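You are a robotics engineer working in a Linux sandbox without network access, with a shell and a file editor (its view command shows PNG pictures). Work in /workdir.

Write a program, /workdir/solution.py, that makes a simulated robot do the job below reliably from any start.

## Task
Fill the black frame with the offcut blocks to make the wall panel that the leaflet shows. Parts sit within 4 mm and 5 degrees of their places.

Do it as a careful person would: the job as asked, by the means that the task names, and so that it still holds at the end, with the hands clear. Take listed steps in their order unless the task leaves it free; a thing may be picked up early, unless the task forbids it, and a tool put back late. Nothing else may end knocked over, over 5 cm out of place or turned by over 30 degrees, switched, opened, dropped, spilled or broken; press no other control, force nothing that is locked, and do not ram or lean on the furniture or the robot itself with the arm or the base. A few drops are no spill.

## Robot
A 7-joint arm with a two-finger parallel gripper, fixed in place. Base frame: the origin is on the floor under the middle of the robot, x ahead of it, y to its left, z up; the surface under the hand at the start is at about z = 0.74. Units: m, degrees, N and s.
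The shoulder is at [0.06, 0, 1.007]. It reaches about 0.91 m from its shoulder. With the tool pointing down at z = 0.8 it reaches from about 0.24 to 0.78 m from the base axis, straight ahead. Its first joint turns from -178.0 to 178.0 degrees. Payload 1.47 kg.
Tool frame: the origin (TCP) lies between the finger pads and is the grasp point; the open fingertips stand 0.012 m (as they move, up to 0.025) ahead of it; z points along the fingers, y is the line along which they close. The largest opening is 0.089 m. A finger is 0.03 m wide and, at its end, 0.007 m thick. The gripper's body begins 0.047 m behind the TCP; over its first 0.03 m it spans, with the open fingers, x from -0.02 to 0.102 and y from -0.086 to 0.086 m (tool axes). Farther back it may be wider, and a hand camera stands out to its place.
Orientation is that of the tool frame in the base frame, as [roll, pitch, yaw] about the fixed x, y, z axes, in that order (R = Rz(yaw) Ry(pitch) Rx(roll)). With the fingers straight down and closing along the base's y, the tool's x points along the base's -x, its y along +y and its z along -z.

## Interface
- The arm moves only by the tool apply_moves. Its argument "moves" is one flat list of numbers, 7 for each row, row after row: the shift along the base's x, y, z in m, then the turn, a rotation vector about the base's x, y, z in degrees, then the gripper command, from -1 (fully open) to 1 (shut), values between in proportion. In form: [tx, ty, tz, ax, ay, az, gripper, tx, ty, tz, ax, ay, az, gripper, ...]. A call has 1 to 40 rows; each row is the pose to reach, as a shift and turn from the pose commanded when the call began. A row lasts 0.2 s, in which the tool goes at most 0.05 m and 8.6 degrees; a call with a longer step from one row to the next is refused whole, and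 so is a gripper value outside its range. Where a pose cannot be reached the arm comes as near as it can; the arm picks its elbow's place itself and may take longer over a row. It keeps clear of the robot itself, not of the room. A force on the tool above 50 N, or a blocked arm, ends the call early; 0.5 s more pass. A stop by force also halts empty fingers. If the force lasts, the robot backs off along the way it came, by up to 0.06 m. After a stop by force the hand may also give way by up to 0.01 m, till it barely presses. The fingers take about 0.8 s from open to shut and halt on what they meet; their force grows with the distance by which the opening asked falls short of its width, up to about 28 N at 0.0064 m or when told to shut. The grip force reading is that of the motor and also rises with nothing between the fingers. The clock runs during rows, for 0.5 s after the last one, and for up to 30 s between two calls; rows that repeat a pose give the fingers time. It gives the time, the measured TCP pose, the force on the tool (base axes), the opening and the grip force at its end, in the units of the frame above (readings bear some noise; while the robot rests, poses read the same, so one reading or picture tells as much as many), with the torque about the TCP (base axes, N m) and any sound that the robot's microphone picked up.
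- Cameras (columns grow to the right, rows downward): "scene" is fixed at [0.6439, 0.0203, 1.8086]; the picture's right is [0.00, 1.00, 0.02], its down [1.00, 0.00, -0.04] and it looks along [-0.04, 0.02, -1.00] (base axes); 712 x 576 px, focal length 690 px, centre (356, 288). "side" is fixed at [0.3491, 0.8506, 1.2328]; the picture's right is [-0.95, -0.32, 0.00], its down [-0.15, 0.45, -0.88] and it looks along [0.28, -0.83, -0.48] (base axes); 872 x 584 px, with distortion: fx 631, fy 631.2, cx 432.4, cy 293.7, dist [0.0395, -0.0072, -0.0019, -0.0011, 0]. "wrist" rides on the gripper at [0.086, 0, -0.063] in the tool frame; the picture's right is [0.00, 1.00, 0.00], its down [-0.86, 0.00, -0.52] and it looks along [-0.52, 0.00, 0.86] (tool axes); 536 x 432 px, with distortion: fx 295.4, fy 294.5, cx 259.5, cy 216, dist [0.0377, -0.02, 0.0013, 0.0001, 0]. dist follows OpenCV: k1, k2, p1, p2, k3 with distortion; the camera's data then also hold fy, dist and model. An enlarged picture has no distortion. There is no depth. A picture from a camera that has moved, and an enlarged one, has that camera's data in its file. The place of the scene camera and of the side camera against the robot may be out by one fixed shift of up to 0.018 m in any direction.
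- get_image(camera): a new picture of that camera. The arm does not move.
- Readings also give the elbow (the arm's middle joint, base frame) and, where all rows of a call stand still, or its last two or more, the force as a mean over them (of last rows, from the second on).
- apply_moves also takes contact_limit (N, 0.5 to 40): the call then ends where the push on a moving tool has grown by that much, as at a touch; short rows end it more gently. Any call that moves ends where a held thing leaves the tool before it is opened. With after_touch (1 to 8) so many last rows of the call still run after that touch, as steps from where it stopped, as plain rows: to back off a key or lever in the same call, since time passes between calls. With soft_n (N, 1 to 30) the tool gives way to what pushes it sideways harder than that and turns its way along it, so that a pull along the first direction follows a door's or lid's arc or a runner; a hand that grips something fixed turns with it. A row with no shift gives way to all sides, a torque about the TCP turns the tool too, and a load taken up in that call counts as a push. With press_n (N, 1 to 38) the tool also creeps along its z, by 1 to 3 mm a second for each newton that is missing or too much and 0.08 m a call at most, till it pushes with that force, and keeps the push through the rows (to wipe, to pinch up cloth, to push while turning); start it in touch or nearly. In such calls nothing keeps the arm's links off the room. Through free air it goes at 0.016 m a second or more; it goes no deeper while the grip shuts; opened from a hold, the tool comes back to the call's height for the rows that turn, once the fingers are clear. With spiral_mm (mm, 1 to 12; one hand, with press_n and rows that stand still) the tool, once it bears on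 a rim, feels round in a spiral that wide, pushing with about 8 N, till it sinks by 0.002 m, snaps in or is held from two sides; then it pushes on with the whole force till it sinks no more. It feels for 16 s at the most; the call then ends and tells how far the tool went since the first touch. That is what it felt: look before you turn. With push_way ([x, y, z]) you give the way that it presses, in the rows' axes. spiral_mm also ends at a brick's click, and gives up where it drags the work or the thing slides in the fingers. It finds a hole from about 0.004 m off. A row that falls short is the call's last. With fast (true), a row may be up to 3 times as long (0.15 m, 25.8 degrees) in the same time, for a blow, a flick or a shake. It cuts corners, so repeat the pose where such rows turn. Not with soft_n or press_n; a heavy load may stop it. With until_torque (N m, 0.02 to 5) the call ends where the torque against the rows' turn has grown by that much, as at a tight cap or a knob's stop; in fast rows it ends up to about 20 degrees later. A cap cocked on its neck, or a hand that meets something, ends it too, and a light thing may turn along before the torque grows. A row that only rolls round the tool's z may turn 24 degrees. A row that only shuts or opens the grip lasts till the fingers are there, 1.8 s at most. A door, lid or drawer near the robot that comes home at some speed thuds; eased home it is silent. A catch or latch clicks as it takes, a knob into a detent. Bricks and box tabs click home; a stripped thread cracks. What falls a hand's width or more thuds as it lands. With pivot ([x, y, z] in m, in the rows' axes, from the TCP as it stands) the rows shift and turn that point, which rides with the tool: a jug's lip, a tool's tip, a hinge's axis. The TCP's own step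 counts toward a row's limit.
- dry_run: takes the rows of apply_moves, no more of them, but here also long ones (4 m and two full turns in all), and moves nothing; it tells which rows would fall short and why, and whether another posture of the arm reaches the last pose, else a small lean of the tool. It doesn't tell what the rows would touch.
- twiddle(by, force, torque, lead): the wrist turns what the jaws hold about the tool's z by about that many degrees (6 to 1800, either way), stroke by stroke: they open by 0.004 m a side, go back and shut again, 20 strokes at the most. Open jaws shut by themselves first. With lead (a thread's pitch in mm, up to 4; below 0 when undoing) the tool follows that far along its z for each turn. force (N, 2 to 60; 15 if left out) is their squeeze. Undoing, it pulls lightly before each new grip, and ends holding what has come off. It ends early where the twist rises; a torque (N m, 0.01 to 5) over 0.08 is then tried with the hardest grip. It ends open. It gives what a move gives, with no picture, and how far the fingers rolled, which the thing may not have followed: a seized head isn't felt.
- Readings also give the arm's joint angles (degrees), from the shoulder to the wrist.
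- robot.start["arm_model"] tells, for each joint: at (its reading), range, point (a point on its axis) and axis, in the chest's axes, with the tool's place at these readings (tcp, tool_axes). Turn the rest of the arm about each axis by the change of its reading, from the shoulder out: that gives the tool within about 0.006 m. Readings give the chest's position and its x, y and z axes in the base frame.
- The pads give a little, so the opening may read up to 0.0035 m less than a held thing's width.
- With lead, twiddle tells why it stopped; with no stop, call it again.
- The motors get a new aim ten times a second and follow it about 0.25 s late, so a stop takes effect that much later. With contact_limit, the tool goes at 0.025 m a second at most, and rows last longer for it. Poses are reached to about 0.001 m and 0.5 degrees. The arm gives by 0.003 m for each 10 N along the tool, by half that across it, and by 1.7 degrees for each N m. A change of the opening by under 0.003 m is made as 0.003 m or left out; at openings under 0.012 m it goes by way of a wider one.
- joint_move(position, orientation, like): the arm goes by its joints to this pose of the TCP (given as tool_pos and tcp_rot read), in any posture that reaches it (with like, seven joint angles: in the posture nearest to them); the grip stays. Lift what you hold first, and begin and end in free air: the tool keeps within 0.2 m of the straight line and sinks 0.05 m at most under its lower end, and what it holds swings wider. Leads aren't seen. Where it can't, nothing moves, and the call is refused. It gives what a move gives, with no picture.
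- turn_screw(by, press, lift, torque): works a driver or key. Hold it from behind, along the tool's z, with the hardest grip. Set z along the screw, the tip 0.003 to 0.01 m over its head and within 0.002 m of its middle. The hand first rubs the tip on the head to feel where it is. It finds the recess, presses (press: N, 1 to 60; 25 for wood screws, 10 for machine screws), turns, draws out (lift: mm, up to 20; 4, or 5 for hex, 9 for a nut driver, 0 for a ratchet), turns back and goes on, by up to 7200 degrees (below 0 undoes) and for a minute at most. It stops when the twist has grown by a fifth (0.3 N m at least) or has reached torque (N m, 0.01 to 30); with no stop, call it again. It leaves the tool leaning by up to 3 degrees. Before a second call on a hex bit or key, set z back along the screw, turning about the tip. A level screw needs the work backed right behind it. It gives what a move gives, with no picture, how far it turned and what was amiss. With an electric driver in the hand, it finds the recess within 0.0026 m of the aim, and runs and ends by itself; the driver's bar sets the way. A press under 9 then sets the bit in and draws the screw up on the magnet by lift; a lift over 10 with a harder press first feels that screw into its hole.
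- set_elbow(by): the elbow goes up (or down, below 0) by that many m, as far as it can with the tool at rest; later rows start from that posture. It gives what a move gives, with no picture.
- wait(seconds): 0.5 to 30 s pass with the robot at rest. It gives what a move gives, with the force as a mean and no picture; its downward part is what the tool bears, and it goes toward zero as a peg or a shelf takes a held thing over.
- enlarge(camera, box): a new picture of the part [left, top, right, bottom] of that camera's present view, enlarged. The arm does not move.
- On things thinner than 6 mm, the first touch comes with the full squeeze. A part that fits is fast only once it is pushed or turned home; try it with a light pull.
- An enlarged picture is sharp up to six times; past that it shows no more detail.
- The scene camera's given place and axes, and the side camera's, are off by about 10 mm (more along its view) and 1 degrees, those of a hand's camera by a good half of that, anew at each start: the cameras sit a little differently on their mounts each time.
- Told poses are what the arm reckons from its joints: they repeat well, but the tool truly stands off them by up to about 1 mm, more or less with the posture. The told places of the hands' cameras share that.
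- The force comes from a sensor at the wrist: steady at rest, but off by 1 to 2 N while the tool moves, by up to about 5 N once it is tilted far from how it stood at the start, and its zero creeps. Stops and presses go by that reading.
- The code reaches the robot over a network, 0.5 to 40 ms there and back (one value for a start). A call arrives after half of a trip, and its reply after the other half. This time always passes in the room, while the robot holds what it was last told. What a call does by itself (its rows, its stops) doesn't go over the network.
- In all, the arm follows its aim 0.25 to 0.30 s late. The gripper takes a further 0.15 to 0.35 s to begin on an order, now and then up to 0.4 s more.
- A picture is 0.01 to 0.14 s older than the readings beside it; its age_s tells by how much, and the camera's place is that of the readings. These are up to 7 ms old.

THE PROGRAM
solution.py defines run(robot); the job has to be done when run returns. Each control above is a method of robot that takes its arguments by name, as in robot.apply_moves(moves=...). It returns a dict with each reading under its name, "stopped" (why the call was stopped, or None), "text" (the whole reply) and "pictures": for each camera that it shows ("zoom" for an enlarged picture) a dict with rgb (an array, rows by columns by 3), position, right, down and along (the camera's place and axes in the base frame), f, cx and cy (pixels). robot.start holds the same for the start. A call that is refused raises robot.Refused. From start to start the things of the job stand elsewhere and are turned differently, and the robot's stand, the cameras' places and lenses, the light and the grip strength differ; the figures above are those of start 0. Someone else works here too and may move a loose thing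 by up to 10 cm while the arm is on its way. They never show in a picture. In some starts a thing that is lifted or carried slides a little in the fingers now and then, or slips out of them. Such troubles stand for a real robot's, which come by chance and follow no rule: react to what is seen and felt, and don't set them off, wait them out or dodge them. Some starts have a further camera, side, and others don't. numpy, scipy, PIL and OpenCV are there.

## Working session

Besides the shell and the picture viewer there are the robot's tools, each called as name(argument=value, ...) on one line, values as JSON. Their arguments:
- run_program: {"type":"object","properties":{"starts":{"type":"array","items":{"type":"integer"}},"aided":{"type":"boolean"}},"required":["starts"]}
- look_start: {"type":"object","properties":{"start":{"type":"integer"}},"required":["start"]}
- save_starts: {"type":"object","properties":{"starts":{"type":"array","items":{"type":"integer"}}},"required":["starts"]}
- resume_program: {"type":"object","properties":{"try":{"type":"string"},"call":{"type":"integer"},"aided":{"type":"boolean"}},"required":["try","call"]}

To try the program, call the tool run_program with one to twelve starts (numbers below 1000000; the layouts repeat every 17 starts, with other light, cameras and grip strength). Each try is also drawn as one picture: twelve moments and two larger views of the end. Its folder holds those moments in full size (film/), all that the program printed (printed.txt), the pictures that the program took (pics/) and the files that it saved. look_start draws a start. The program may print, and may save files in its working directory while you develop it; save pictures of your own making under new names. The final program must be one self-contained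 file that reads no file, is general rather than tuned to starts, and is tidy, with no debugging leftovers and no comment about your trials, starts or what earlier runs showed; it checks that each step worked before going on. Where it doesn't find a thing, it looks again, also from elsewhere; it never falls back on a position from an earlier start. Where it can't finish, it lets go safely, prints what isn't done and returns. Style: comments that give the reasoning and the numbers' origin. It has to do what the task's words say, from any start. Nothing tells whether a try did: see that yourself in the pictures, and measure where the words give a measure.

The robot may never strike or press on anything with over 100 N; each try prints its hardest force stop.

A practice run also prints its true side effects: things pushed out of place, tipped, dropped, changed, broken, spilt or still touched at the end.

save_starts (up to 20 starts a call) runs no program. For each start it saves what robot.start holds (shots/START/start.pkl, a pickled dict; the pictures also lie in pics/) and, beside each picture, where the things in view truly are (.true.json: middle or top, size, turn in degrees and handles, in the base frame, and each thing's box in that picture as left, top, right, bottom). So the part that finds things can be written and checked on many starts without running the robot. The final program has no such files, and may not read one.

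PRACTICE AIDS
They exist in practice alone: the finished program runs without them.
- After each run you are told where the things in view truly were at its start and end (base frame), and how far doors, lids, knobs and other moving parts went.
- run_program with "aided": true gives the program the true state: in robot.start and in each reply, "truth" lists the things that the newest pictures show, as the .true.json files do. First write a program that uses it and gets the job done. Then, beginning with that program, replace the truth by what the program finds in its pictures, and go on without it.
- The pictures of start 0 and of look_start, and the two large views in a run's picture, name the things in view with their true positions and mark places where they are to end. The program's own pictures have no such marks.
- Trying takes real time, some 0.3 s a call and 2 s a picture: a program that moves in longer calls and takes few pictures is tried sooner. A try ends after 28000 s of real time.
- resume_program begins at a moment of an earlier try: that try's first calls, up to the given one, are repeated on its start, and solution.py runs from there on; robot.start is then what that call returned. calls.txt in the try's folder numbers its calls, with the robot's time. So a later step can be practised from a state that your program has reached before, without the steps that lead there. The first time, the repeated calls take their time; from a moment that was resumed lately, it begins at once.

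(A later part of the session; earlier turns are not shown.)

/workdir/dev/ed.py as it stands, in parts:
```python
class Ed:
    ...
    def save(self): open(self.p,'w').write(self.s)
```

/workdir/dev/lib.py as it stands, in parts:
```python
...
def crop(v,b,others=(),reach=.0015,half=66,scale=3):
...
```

View /workdir/pics/sheet.png

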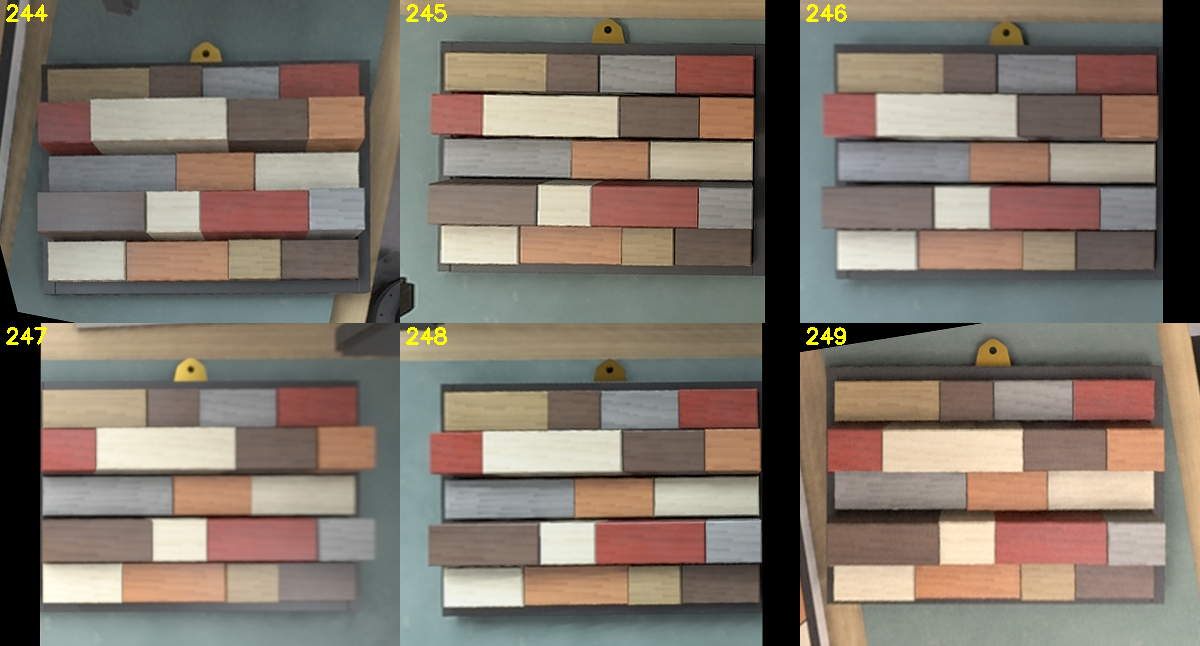

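run_program(starts=[250,251,252,253,254])

```text
start 250: the program ran to its end; ended at 663 s after 387 calls; force stops 0; side effects: none; picture: runs/037_start250/film.png
truly, at the start (base frame, m): black panel frame middle [0.523, -0.02, 0.76], turned -90.0 degrees; long thin oak block middle [0.552, 0.218, 0.76], turned -90.0 degrees; short thin walnut block middle [0.623, 0.292, 0.761], turned -11.0 degrees; medium thin grey block middle [0.418, -0.352, 0.76], turned -91.0 degrees; medium thin red block middle [0.418, -0.246, 0.761], turned -89.0 degrees; short thick red block middle [0.678, -0.279, 0.755], turned -110.0 degrees; longest thick maple block middle [0.619, -0.27, 0.768], turned -91.0 degrees; medium thick walnut block middle [0.485, -0.352, 0.767], turned -91.0 degrees; short thick cherry block middle [0.696, 0.249, 0.756], turned 121.0 degrees; longest thin grey block middle [0.351, -0.352, 0.76], turned -92.0 degrees; medium thin cherry block middle [0.489, -0.263, 0.761], turned 82.0 degrees; long thin maple block middle [0.613, 0.356, 0.76], turned -180.0 degrees; long thick walnut block middle [0.552, -0.34, 0.768], turned -88.0 degrees; short thick maple block middle [0.327, 0.073, 0.767], turned -171.0 degrees; long thick red block middle [0.438, 0.336, 0.767], turned 176.0 degrees; short thick grey block middle [0.336, -0.188, 0.768], turned 48.0 degrees
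truly, at the end (base frame, m): black panel frame middle [0.523, -0.02, 0.76], turned -90.0 degrees; long thin oak block middle [0.59, 0.075, 0.769], turned -90.0 degrees; short thin walnut block middle [0.59, 0.003, 0.77], turned -90.0 degrees; medium thin grey block middle [0.59, -0.057, 0.769], turned -90.0 degrees; medium thin red block middle [0.591, -0.129, 0.77], turned -90.0 degrees; short thick red block middle [0.55, 0.099, 0.776], turned -90.0 degrees; longest thick maple block middle [0.55, 0.015, 0.777], turned -90.0 degrees; medium thick walnut block middle [0.55, -0.081, 0.776], turned -90.0 degrees; short thick cherry block middle [0.55, -0.141, 0.777], turned -90.0 degrees; longest thin grey block middle [0.51, 0.063, 0.769], turned -90.0 degrees; medium thin cherry block middle [0.51, -0.033, 0.77], turned 90.0 degrees; long thin maple block middle [0.51, -0.117, 0.769], turned 90.0 degrees; long thick walnut block middle [0.47, 0.074, 0.777], turned -90.0 degrees; short thick maple block middle [0.47, 0.002, 0.776], turned 90.0 degrees; long thick red block middle [0.47, -0.07, 0.776], turned 90.0 degrees; short thick grey block middle [0.47, -0.142, 0.777], turned 90.0 degrees

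start 251: the program ran to its end; ended at 845 s after 498 calls; force stops 0; side effects: none; picture: runs/037_start251/film.png
truly, at the start (base frame, m): black panel frame middle [0.573, 0.03, 0.76], turned -90.0 degrees; long thin oak block middle [0.602, 0.268, 0.76], turned -90.0 degrees; short thin walnut block middle [0.535, 0.374, 0.761], turned -92.0 degrees; medium thin grey block middle [0.468, -0.302, 0.76], turned -91.0 degrees; medium thin red block middle [0.468, -0.196, 0.761], turned -89.0 degrees; short thick red block middle [0.602, -0.184, 0.767], turned -91.0 degrees; longest thick maple block middle [0.666, -0.246, 0.768], turned -178.0 degrees; medium thick walnut block middle [0.543, -0.323, 0.767], turned 89.0 degrees; short thick cherry block middle [0.739, 0.308, 0.756], turned -70.0 degrees; longest thin grey block middle [0.382, -0.253, 0.76], turned 61.0 degrees; medium thin cherry block middle [0.535, -0.196, 0.761], turned -91.0 degrees; long thin maple block middle [0.669, 0.35, 0.76], turned -92.0 degrees; long thick walnut block middle [0.625, -0.319, 0.768], turned 179.0 degrees; short thick maple block middle [0.395, 0.207, 0.767], turned -102.0 degrees; long thick red block middle [0.468, 0.35, 0.767], turned -88.0 degrees; short thick grey block middle [0.357, 0.098, 0.764], turned 47.0 degrees
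truly, at the end (base frame, m): black panel frame middle [0.573, 0.031, 0.76], turned -90.0 degrees; long thin oak block middle [0.641, 0.128, 0.769], turned -90.0 degrees; short thin walnut block middle [0.641, 0.056, 0.77], turned -90.0 degrees; medium thin grey block middle [0.64, -0.004, 0.769], turned -90.0 degrees; medium thin red block middle [0.641, -0.076, 0.77], turned -90.0 degrees; short thick red block middle [0.601, 0.152, 0.776], turned -90.0 degrees; longest thick maple block middle [0.601, 0.068, 0.777], turned -90.0 degrees; medium thick walnut block middle [0.601, -0.028, 0.776], turned -90.0 degrees; short thick cherry block middle [0.601, -0.088, 0.777], turned -90.0 degrees; longest thin grey block middle [0.561, 0.116, 0.769], turned 90.0 degrees; medium thin cherry block middle [0.561, 0.02, 0.77], turned -90.0 degrees; long thin maple block middle [0.561, -0.064, 0.769], turned -90.0 degrees; long thick walnut block middle [0.521, 0.128, 0.777], turned -90.0 degrees; short thick maple block middle [0.521, 0.056, 0.776], turned -90.0 degrees; long thick red block middle [0.521, -0.016, 0.776], turned -90.0 degrees; short thick grey block middle [0.521, -0.088, 0.777], turned 90.0 degrees
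Setback: the arm stopped on its way (stopped in row 7: the held thing left the tool; the commanded pose is now the measured one).
Setback: the arm stopped on its way (stopped in row 11: the held thing left the tool; the commanded pose is now the measured one).

start 252: the program ran to its end; ended at 639 s after 371 calls; force stops 0; side effects: none; picture: runs/037_start252/film.png
truly, at the start (base frame, m): black panel frame middle [0.523, -0.02, 0.76], turned -90.0 degrees; long thin oak block middle [0.552, 0.218, 0.76], turned -90.0 degrees; short thin walnut block middle [0.485, 0.324, 0.761], turned -92.0 degrees; medium thin grey block middle [0.418, -0.352, 0.76], turned -91.0 degrees; medium thin red block middle [0.418, -0.246, 0.761], turned -89.0 degrees; short thick red block middle [0.68, -0.324, 0.755], turned 97.0 degrees; longest thick maple block middle [0.619, -0.27, 0.768], turned -91.0 degrees; medium thick walnut block middle [0.485, -0.352, 0.767], turned -91.0 degrees; short thick cherry block middle [0.71, 0.262, 0.756], turned -116.0 degrees; longest thin grey block middle [0.351, -0.352, 0.76], turned -92.0 degrees; medium thin cherry block middle [0.485, -0.246, 0.761], turned -91.0 degrees; long thin maple block middle [0.467, 0.404, 0.76], turned 14.0 degrees; long thick walnut block middle [0.552, -0.34, 0.768], turned -88.0 degrees; short thick maple block middle [0.351, 0.042, 0.767], turned 22.0 degrees; long thick red block middle [0.418, 0.3, 0.767], turned -88.0 degrees; short thick grey block middle [0.352, -0.064, 0.768], turned 72.0 degrees
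truly, at the end (base frame, m): black panel frame middle [0.523, -0.021, 0.76], turned -90.0 degrees; long thin oak block middle [0.591, 0.074, 0.769], turned -90.0 degrees; short thin walnut block middle [0.591, 0.002, 0.77], turned -90.0 degrees; medium thin grey block middle [0.59, -0.058, 0.769], turned -90.0 degrees; medium thin red block middle [0.591, -0.13, 0.77], turned -90.0 degrees; short thick red block middle [0.551, 0.098, 0.776], turned 90.0 degrees; longest thick maple block middle [0.551, 0.014, 0.777], turned -90.0 degrees; medium thick walnut block middle [0.55, -0.082, 0.776], turned -90.0 degrees; short thick cherry block middle [0.55, -0.142, 0.777], turned -90.0 degrees; longest thin grey block middle [0.511, 0.062, 0.769], turned -90.0 degrees; medium thin cherry block middle [0.511, -0.034, 0.77], turned -90.0 degrees; long thin maple block middle [0.51, -0.118, 0.769], turned -90.0 degrees; long thick walnut block middle [0.471, 0.074, 0.777], turned -90.0 degrees; short thick maple block middle [0.471, 0.002, 0.776], turned -90.0 degrees; long thick red block middle [0.471, -0.07, 0.776], turned -90.0 degrees; short thick grey block middle [0.47, -0.142, 0.777], turned 90.0 degrees

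start 253: the program ran to its end; ended at 860 s after 515 calls; force stops 0; side effects: none; picture: runs/037_start253/film.png
truly, at the start (base frame, m): black panel frame middle [0.573, -0.02, 0.76], turned -90.0 degrees; long thin oak block middle [0.602, 0.218, 0.76], turned -90.0 degrees; short thin walnut block middle [0.559, 0.391, 0.761], turned -72.0 degrees; medium thin grey block middle [0.468, -0.352, 0.76], turned -91.0 degrees; medium thin red block middle [0.468, -0.246, 0.761], turned -89.0 degrees; short thick red block middle [0.602, -0.234, 0.767], turned -91.0 degrees; longest thick maple block middle [0.669, -0.27, 0.768], turned -91.0 degrees; medium thick walnut block middle [0.541, -0.386, 0.767], turned 96.0 degrees; short thick cherry block middle [0.758, 0.275, 0.756], turned 154.0 degrees; longest thin grey block middle [0.373, -0.368, 0.76], turned 105.0 degrees; medium thin cherry block middle [0.535, -0.246, 0.761], turned -91.0 degrees; long thin maple block middle [0.669, 0.3, 0.76], turned -92.0 degrees; long thick walnut block middle [0.602, -0.34, 0.768], turned -88.0 degrees; short thick maple block middle [0.372, 0.012, 0.767], turned -54.0 degrees; long thick red block middle [0.477, 0.238, 0.767], turned -100.0 degrees; short thick grey block middle [0.371, -0.197, 0.768], turned 44.0 degrees
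truly, at the end (base frame, m): black panel frame middle [0.573, -0.021, 0.76], turned -90.0 degrees; long thin oak block middle [0.64, 0.074, 0.769], turned -90.0 degrees; short thin walnut block middle [0.641, 0.002, 0.77], turned -90.0 degrees; medium thin grey block middle [0.64, -0.058, 0.769], turned -90.0 degrees; medium thin red block middle [0.641, -0.13, 0.77], turned -90.0 degrees; short thick red block middle [0.6, 0.098, 0.776], turned -90.0 degrees; longest thick maple block middle [0.601, 0.014, 0.777], turned -90.0 degrees; medium thick walnut block middle [0.601, -0.082, 0.776], turned 90.0 degrees; short thick cherry block middle [0.601, -0.142, 0.777], turned 90.0 degrees; longest thin grey block middle [0.56, 0.062, 0.769], turned 90.0 degrees; medium thin cherry block middle [0.56, -0.034, 0.77], turned -90.0 degrees; long thin maple block middle [0.561, -0.118, 0.769], turned -90.0 degrees; long thick walnut block middle [0.521, 0.075, 0.777], turned -90.0 degrees; short thick maple block middle [0.52, 0.002, 0.776], turned -90.0 degrees; long thick red block middle [0.521, -0.07, 0.776], turned -90.0 degrees; short thick grey block middle [0.52, -0.142, 0.777], turned 90.0 degrees
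Setback: the arm stopped on its way (stopped in row 6: the held thing left the tool; the commanded pose is now the measured one).
Setback: the arm stopped on its way (stopped in row 8: the held thing left the tool; the commanded pose is now the measured one).
Setback: the arm stopped on its way (stopped in row 5: the held thing left the tool; the commanded pose is now the measured one).

start 254: the program ran to its end; ended at 690 s after 390 calls; force stops 0; side effects: none; picture: runs/037_start254/film.png
truly, at the start (base frame, m): black panel frame middle [0.522, -0.076, 0.76], turned -90.0 degrees; long thin oak block middle [0.55, 0.162, 0.76], turned -90.0 degrees; short thin walnut block middle [0.368, 0.332, 0.761], turned 98.0 degrees; medium thin grey block middle [0.417, -0.408, 0.76], turned -91.0 degrees; medium thin red block middle [0.417, -0.302, 0.761], turned -89.0 degrees; short thick red block middle [0.551, -0.29, 0.767], turned -91.0 degrees; longest thick maple block middle [0.618, -0.326, 0.768], turned -91.0 degrees; medium thick walnut block middle [0.484, -0.408, 0.767], turned -91.0 degrees; short thick cherry block middle [0.632, 0.155, 0.768], turned -18.0 degrees; longest thin grey block middle [0.35, -0.408, 0.76], turned -92.0 degrees; medium thin cherry block middle [0.484, -0.302, 0.761], turned -91.0 degrees; long thin maple block middle [0.617, 0.244, 0.76], turned -92.0 degrees; long thick walnut block middle [0.551, -0.396, 0.768], turned -88.0 degrees; short thick maple block middle [0.348, -0.012, 0.767], turned -177.0 degrees; long thick red block middle [0.416, 0.244, 0.767], turned -88.0 degrees; short thick grey block middle [0.327, -0.212, 0.768], turned -14.0 degrees
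truly, at the end (base frame, m): black panel frame middle [0.522, -0.077, 0.76], turned -90.0 degrees; long thin oak block middle [0.589, 0.018, 0.769], turned -90.0 degrees; short thin walnut block middle [0.589, -0.054, 0.77], turned 90.0 degrees; medium thin grey block middle [0.589, -0.114, 0.769], turned -90.0 degrees; medium thin red block middle [0.589, -0.186, 0.77], turned -90.0 degrees; short thick red block middle [0.549, 0.042, 0.776], turned -90.0 degrees; longest thick maple block middle [0.549, -0.042, 0.777], turned -90.0 degrees; medium thick walnut block middle [0.549, -0.138, 0.776], turned -90.0 degrees; short thick cherry block middle [0.549, -0.198, 0.777], turned -90.0 degrees; longest thin grey block middle [0.509, 0.006, 0.769], turned -90.0 degrees; medium thin cherry block middle [0.509, -0.09, 0.77], turned -90.0 degrees; long thin maple block middle [0.509, -0.174, 0.769], turned -90.0 degrees; long thick walnut block middle [0.469, 0.018, 0.777], turned -90.0 degrees; short thick maple block middle [0.469, -0.054, 0.776], turned 90.0 degrees; long thick red block middle [0.469, -0.126, 0.776], turned -90.0 degrees; short thick grey block middle [0.469, -0.198, 0.777], turned 90.0 degrees
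```

```bash
cd /workdir && python3 dev/ends.py runs/037_start* ; md5sum solution.py; echo; for d in runs/035_start* runs/036_start* runs/037_start*; do echo "$d slips=$(grep -c 'left the tool' $d/printed.txt) missed=$(grep -c 'did not close' $d/printed.txt) other=$(grep -v -e 'left the tool' -e 'did not close' $d/printed.txt | grep -c .)"; done; echo; cat runs/035_start*/printed.txt runs/036_start*/printed.txt runs/037_start*/printed.txt | grep -v -e 'left the tool' | sort | uniq -c; grep -n -E "open\(|imread|imwrite|np\.load|np\.save|pickle|truth|import " solution.py
```

```text
0123a23100d8464b4aaa9c1045cb8532  solution.py

runs/035_start238 slips=0 missed=0 other=0
runs/035_start239 slips=2 missed=0 other=0
runs/035_start240 slips=1 missed=0 other=0
runs/035_start241 slips=2 missed=0 other=0
runs/035_start242 slips=3 missed=0 other=0
runs/035_start243 slips=0 missed=0 other=0
runs/036_start244 slips=0 missed=0 other=0
runs/036_start245 slips=3 missed=1 other=0
runs/036_start246 slips=0 missed=0 other=0
runs/036_start247 slips=1 missed=1 other=0
runs/036_start248 slips=0 missed=0 other=0
runs/036_start249 slips=0 missed=0 other=0
runs/037_start250 slips=0 missed=0 other=0
runs/037_start251 slips=2 missed=0 other=0
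runs/037_start252 slips=0 missed=0 other=0
runs/037_start253 slips=3 missed=0 other=0
runs/037_start254 slips=0 missed=0 other=0

      1 Setback: the fingers did not close on the thick 48 mm block of row 4, 96 mm from the left.
      1 Setback: the fingers did not close on the thick 72 mm block of row 2, 168 mm from the left.
17:import itertools
18:import math
20:import cv2
21:import numpy as np
22:from scipy import ndimage, optimize
23:from scipy.spatial.transform import Rotation
```

View /workdir/pics/sheet.png

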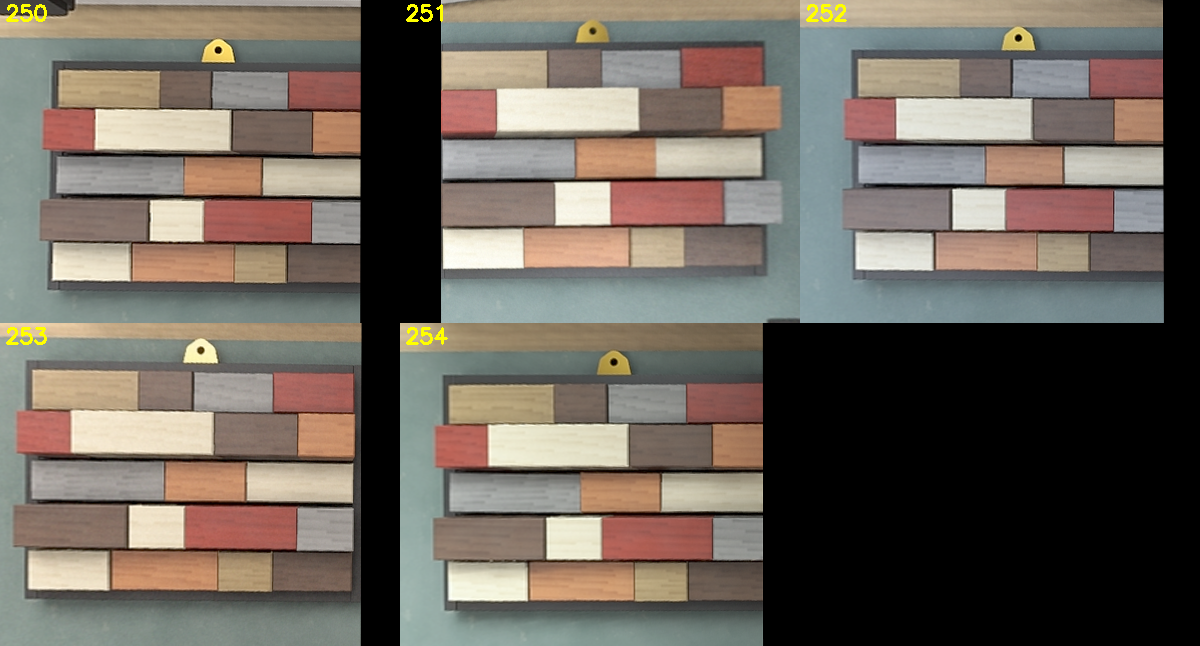

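```bash
cd /workdir && ls runs/037_start250/film | tail -6; python3 - <<'E'
from PIL import Image
import glob
for s in (250,251,252,253,254):
    f=sorted(glob.glob(f'runs/037_start{s}/film/*.png'))
    print(s,len(f),f[-1],Image.open(f[-1]).size, Image.open(f'runs/037_start{s}/film.png').size)
E
```

```text
06_218s.png
07_277s.png
08_345s.png
09_429s.png
10_565s.png
11_663s.png
250 12 runs/037_start250/film/11_663s.png (640, 400) (1280, 1000)
251 12 runs/037_start251/film/11_845s.png (640, 400) (1280, 1000)
252 12 runs/037_start252/film/11_639s.png (640, 400) (1280, 1000)
253 12 runs/037_start253/film/11_860s.png (640, 400) (1280, 1000)
254 12 runs/037_start254/film/11_690s.png (640, 400) (1280, 1000)
```

View /workdir/runs/037_start251/film.png

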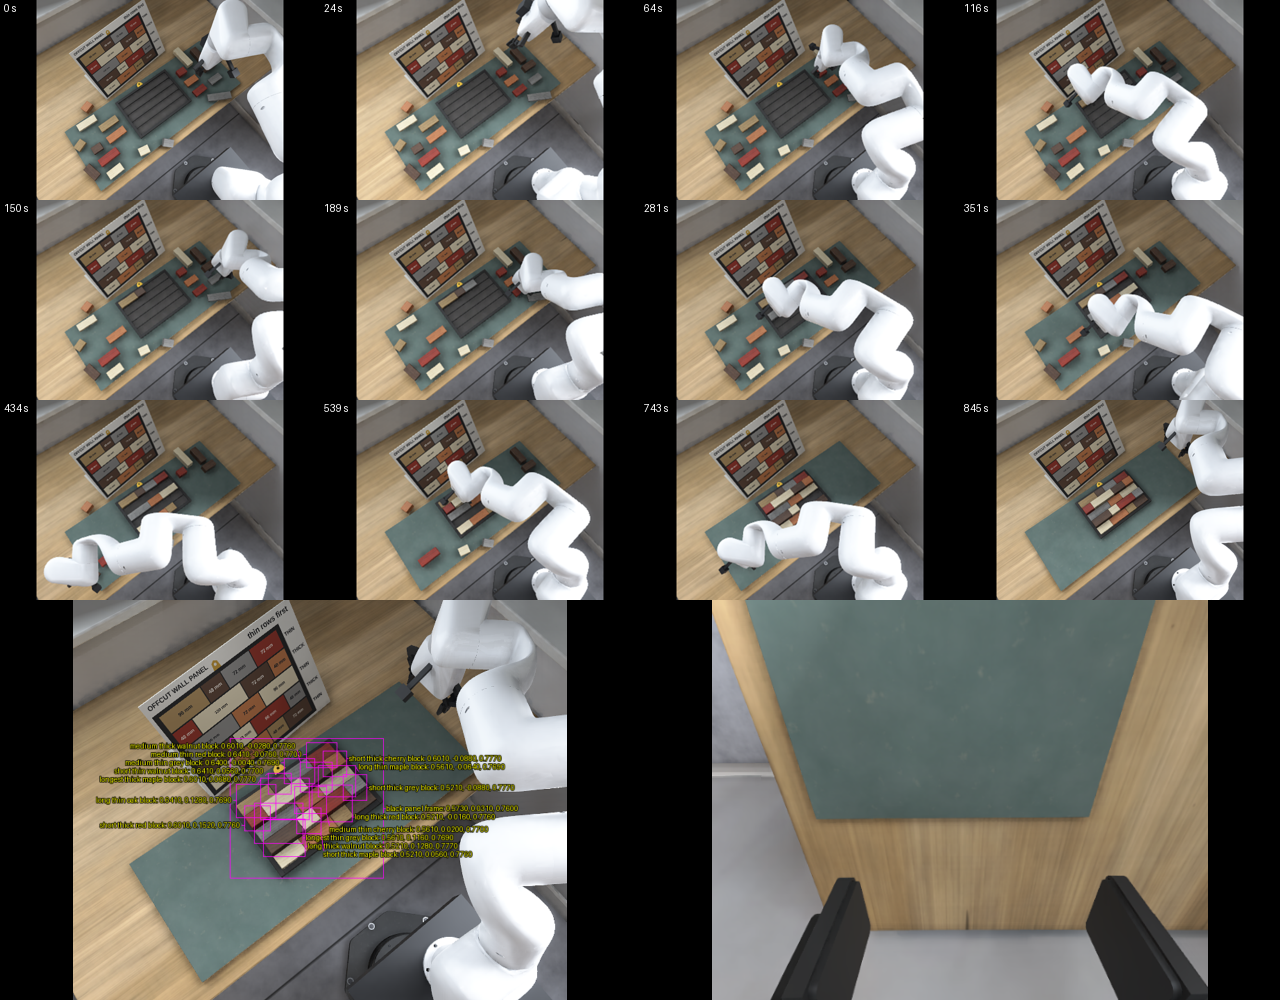

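```bash
cd /workdir && python3 - <<'E'
from PIL import Image, ImageDraw
import glob
sheet=Image.new('RGB',(1500,900))
for i,s in enumerate((250,251,252,253,254)):
    f=sorted(glob.glob(f'runs/037_start{s}/film/*.png'))[-1]
    im=Image.open(f).convert('RGB').crop((170,70,470,340)).resize((500,450),Image.LANCZOS)
    ImageDraw.Draw(im).text((6,6),str(s),fill=(255,255,0))
    sheet.paste(im,((i%3)*500,(i//3)*450))
sheet.save('pics/last_moments_037.png')
E
```

```text
(no output)
```

View /workdir/pics/last_moments_037.png

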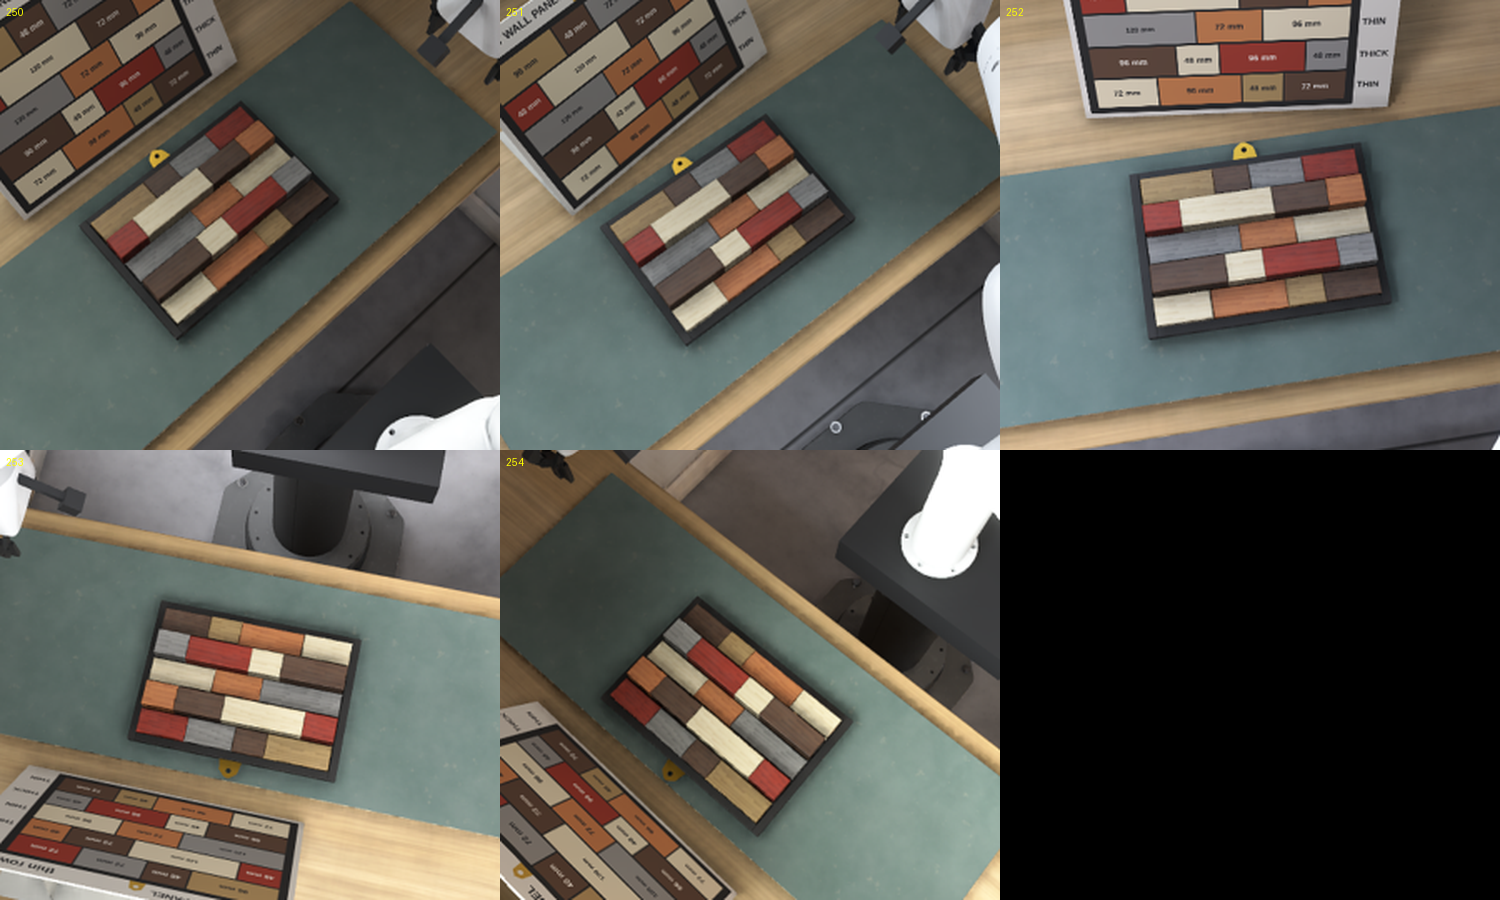

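```bash
cd /workdir && sed -n 1,75p solution.py; grep -n -i -E "start [0-9]|trial|earlier run|debug|TODO" solution.py
```

```text
"""Fill the black frame with the offcut blocks, as the leaflet shows.

All measuring is done with the hand camera.  The program
  1. finds the frame, the mat and the leaflet, and reads each block's place, size and colour from the leaflet;
  2. sweeps the mat, finds how the camera truly sits, and fits a bevelled box to every block;
  3. lays the thin rows and then the thick ones, each row from one end.  A block is measured where it lies,
     in the fingers (in one picture with its channel), and again after the fingers have let go.
     One that can only be taken awkwardly is first set down on the mat and taken afresh;
  4. sweeps the mat again, and ends when it sees every block in its place.

Whatever is not as expected (a block moved or slipped, a stop of the arm) raises Trouble: the hand is
freed, and a new sweep from other places tells how things stand now.

Lengths are in m and angles in radians; poses are 4 x 4 matrices in the base frame unless told otherwise.
"""

import itertools
import math

import cv2
import numpy as np
from scipy import ndimage, optimize
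from scipy.spatial.transform import Rotation

# ------------------------------------------------------------------ geometry

UP = np.array([0.0, 0.0, 1.0])
CORNERS = np.array(list(itertools.product((-1, 1), repeat=3)), float)


def turn(vector):
    """Rotation matrix of a rotation vector in radians."""
    return cv2.Rodrigues(np.asarray(vector, float))[0]


def turn_of(matrix):
    return Rotation.from_matrix(matrix).as_rotvec()


def pose(position=(0, 0, 0), rotation=None):
    T = np.eye(4)
    T[:3, 3] = position
    if rotation is not None:
        T[:3, :3] = rotation
    return T


def level_pose(position, yaw):
    return pose(position, turn(UP * yaw))


def yaw_of(T):
    return np.arctan2(T[1, 0], T[0, 0])


def tilt_of(T):
    """Angle between a pose's z axis and the vertical, whichever way up."""
    return np.arccos(min(1.0, abs(T[2, 2])))


def wrap(angle, period=2 * np.pi):
    return (angle + period / 2) % period - period / 2


def unit(v):
    return v / np.maximum(np.linalg.norm(v, axis=-1, keepdims=True), 1e-12)


def to_world(T, points):
    return np.asarray(points) @ T[:3, :3].T + T[:3, 3]


def to_local(T, points):
    return (np.asarray(points) - T[:3, 3]) @ T[:3, :3]
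```

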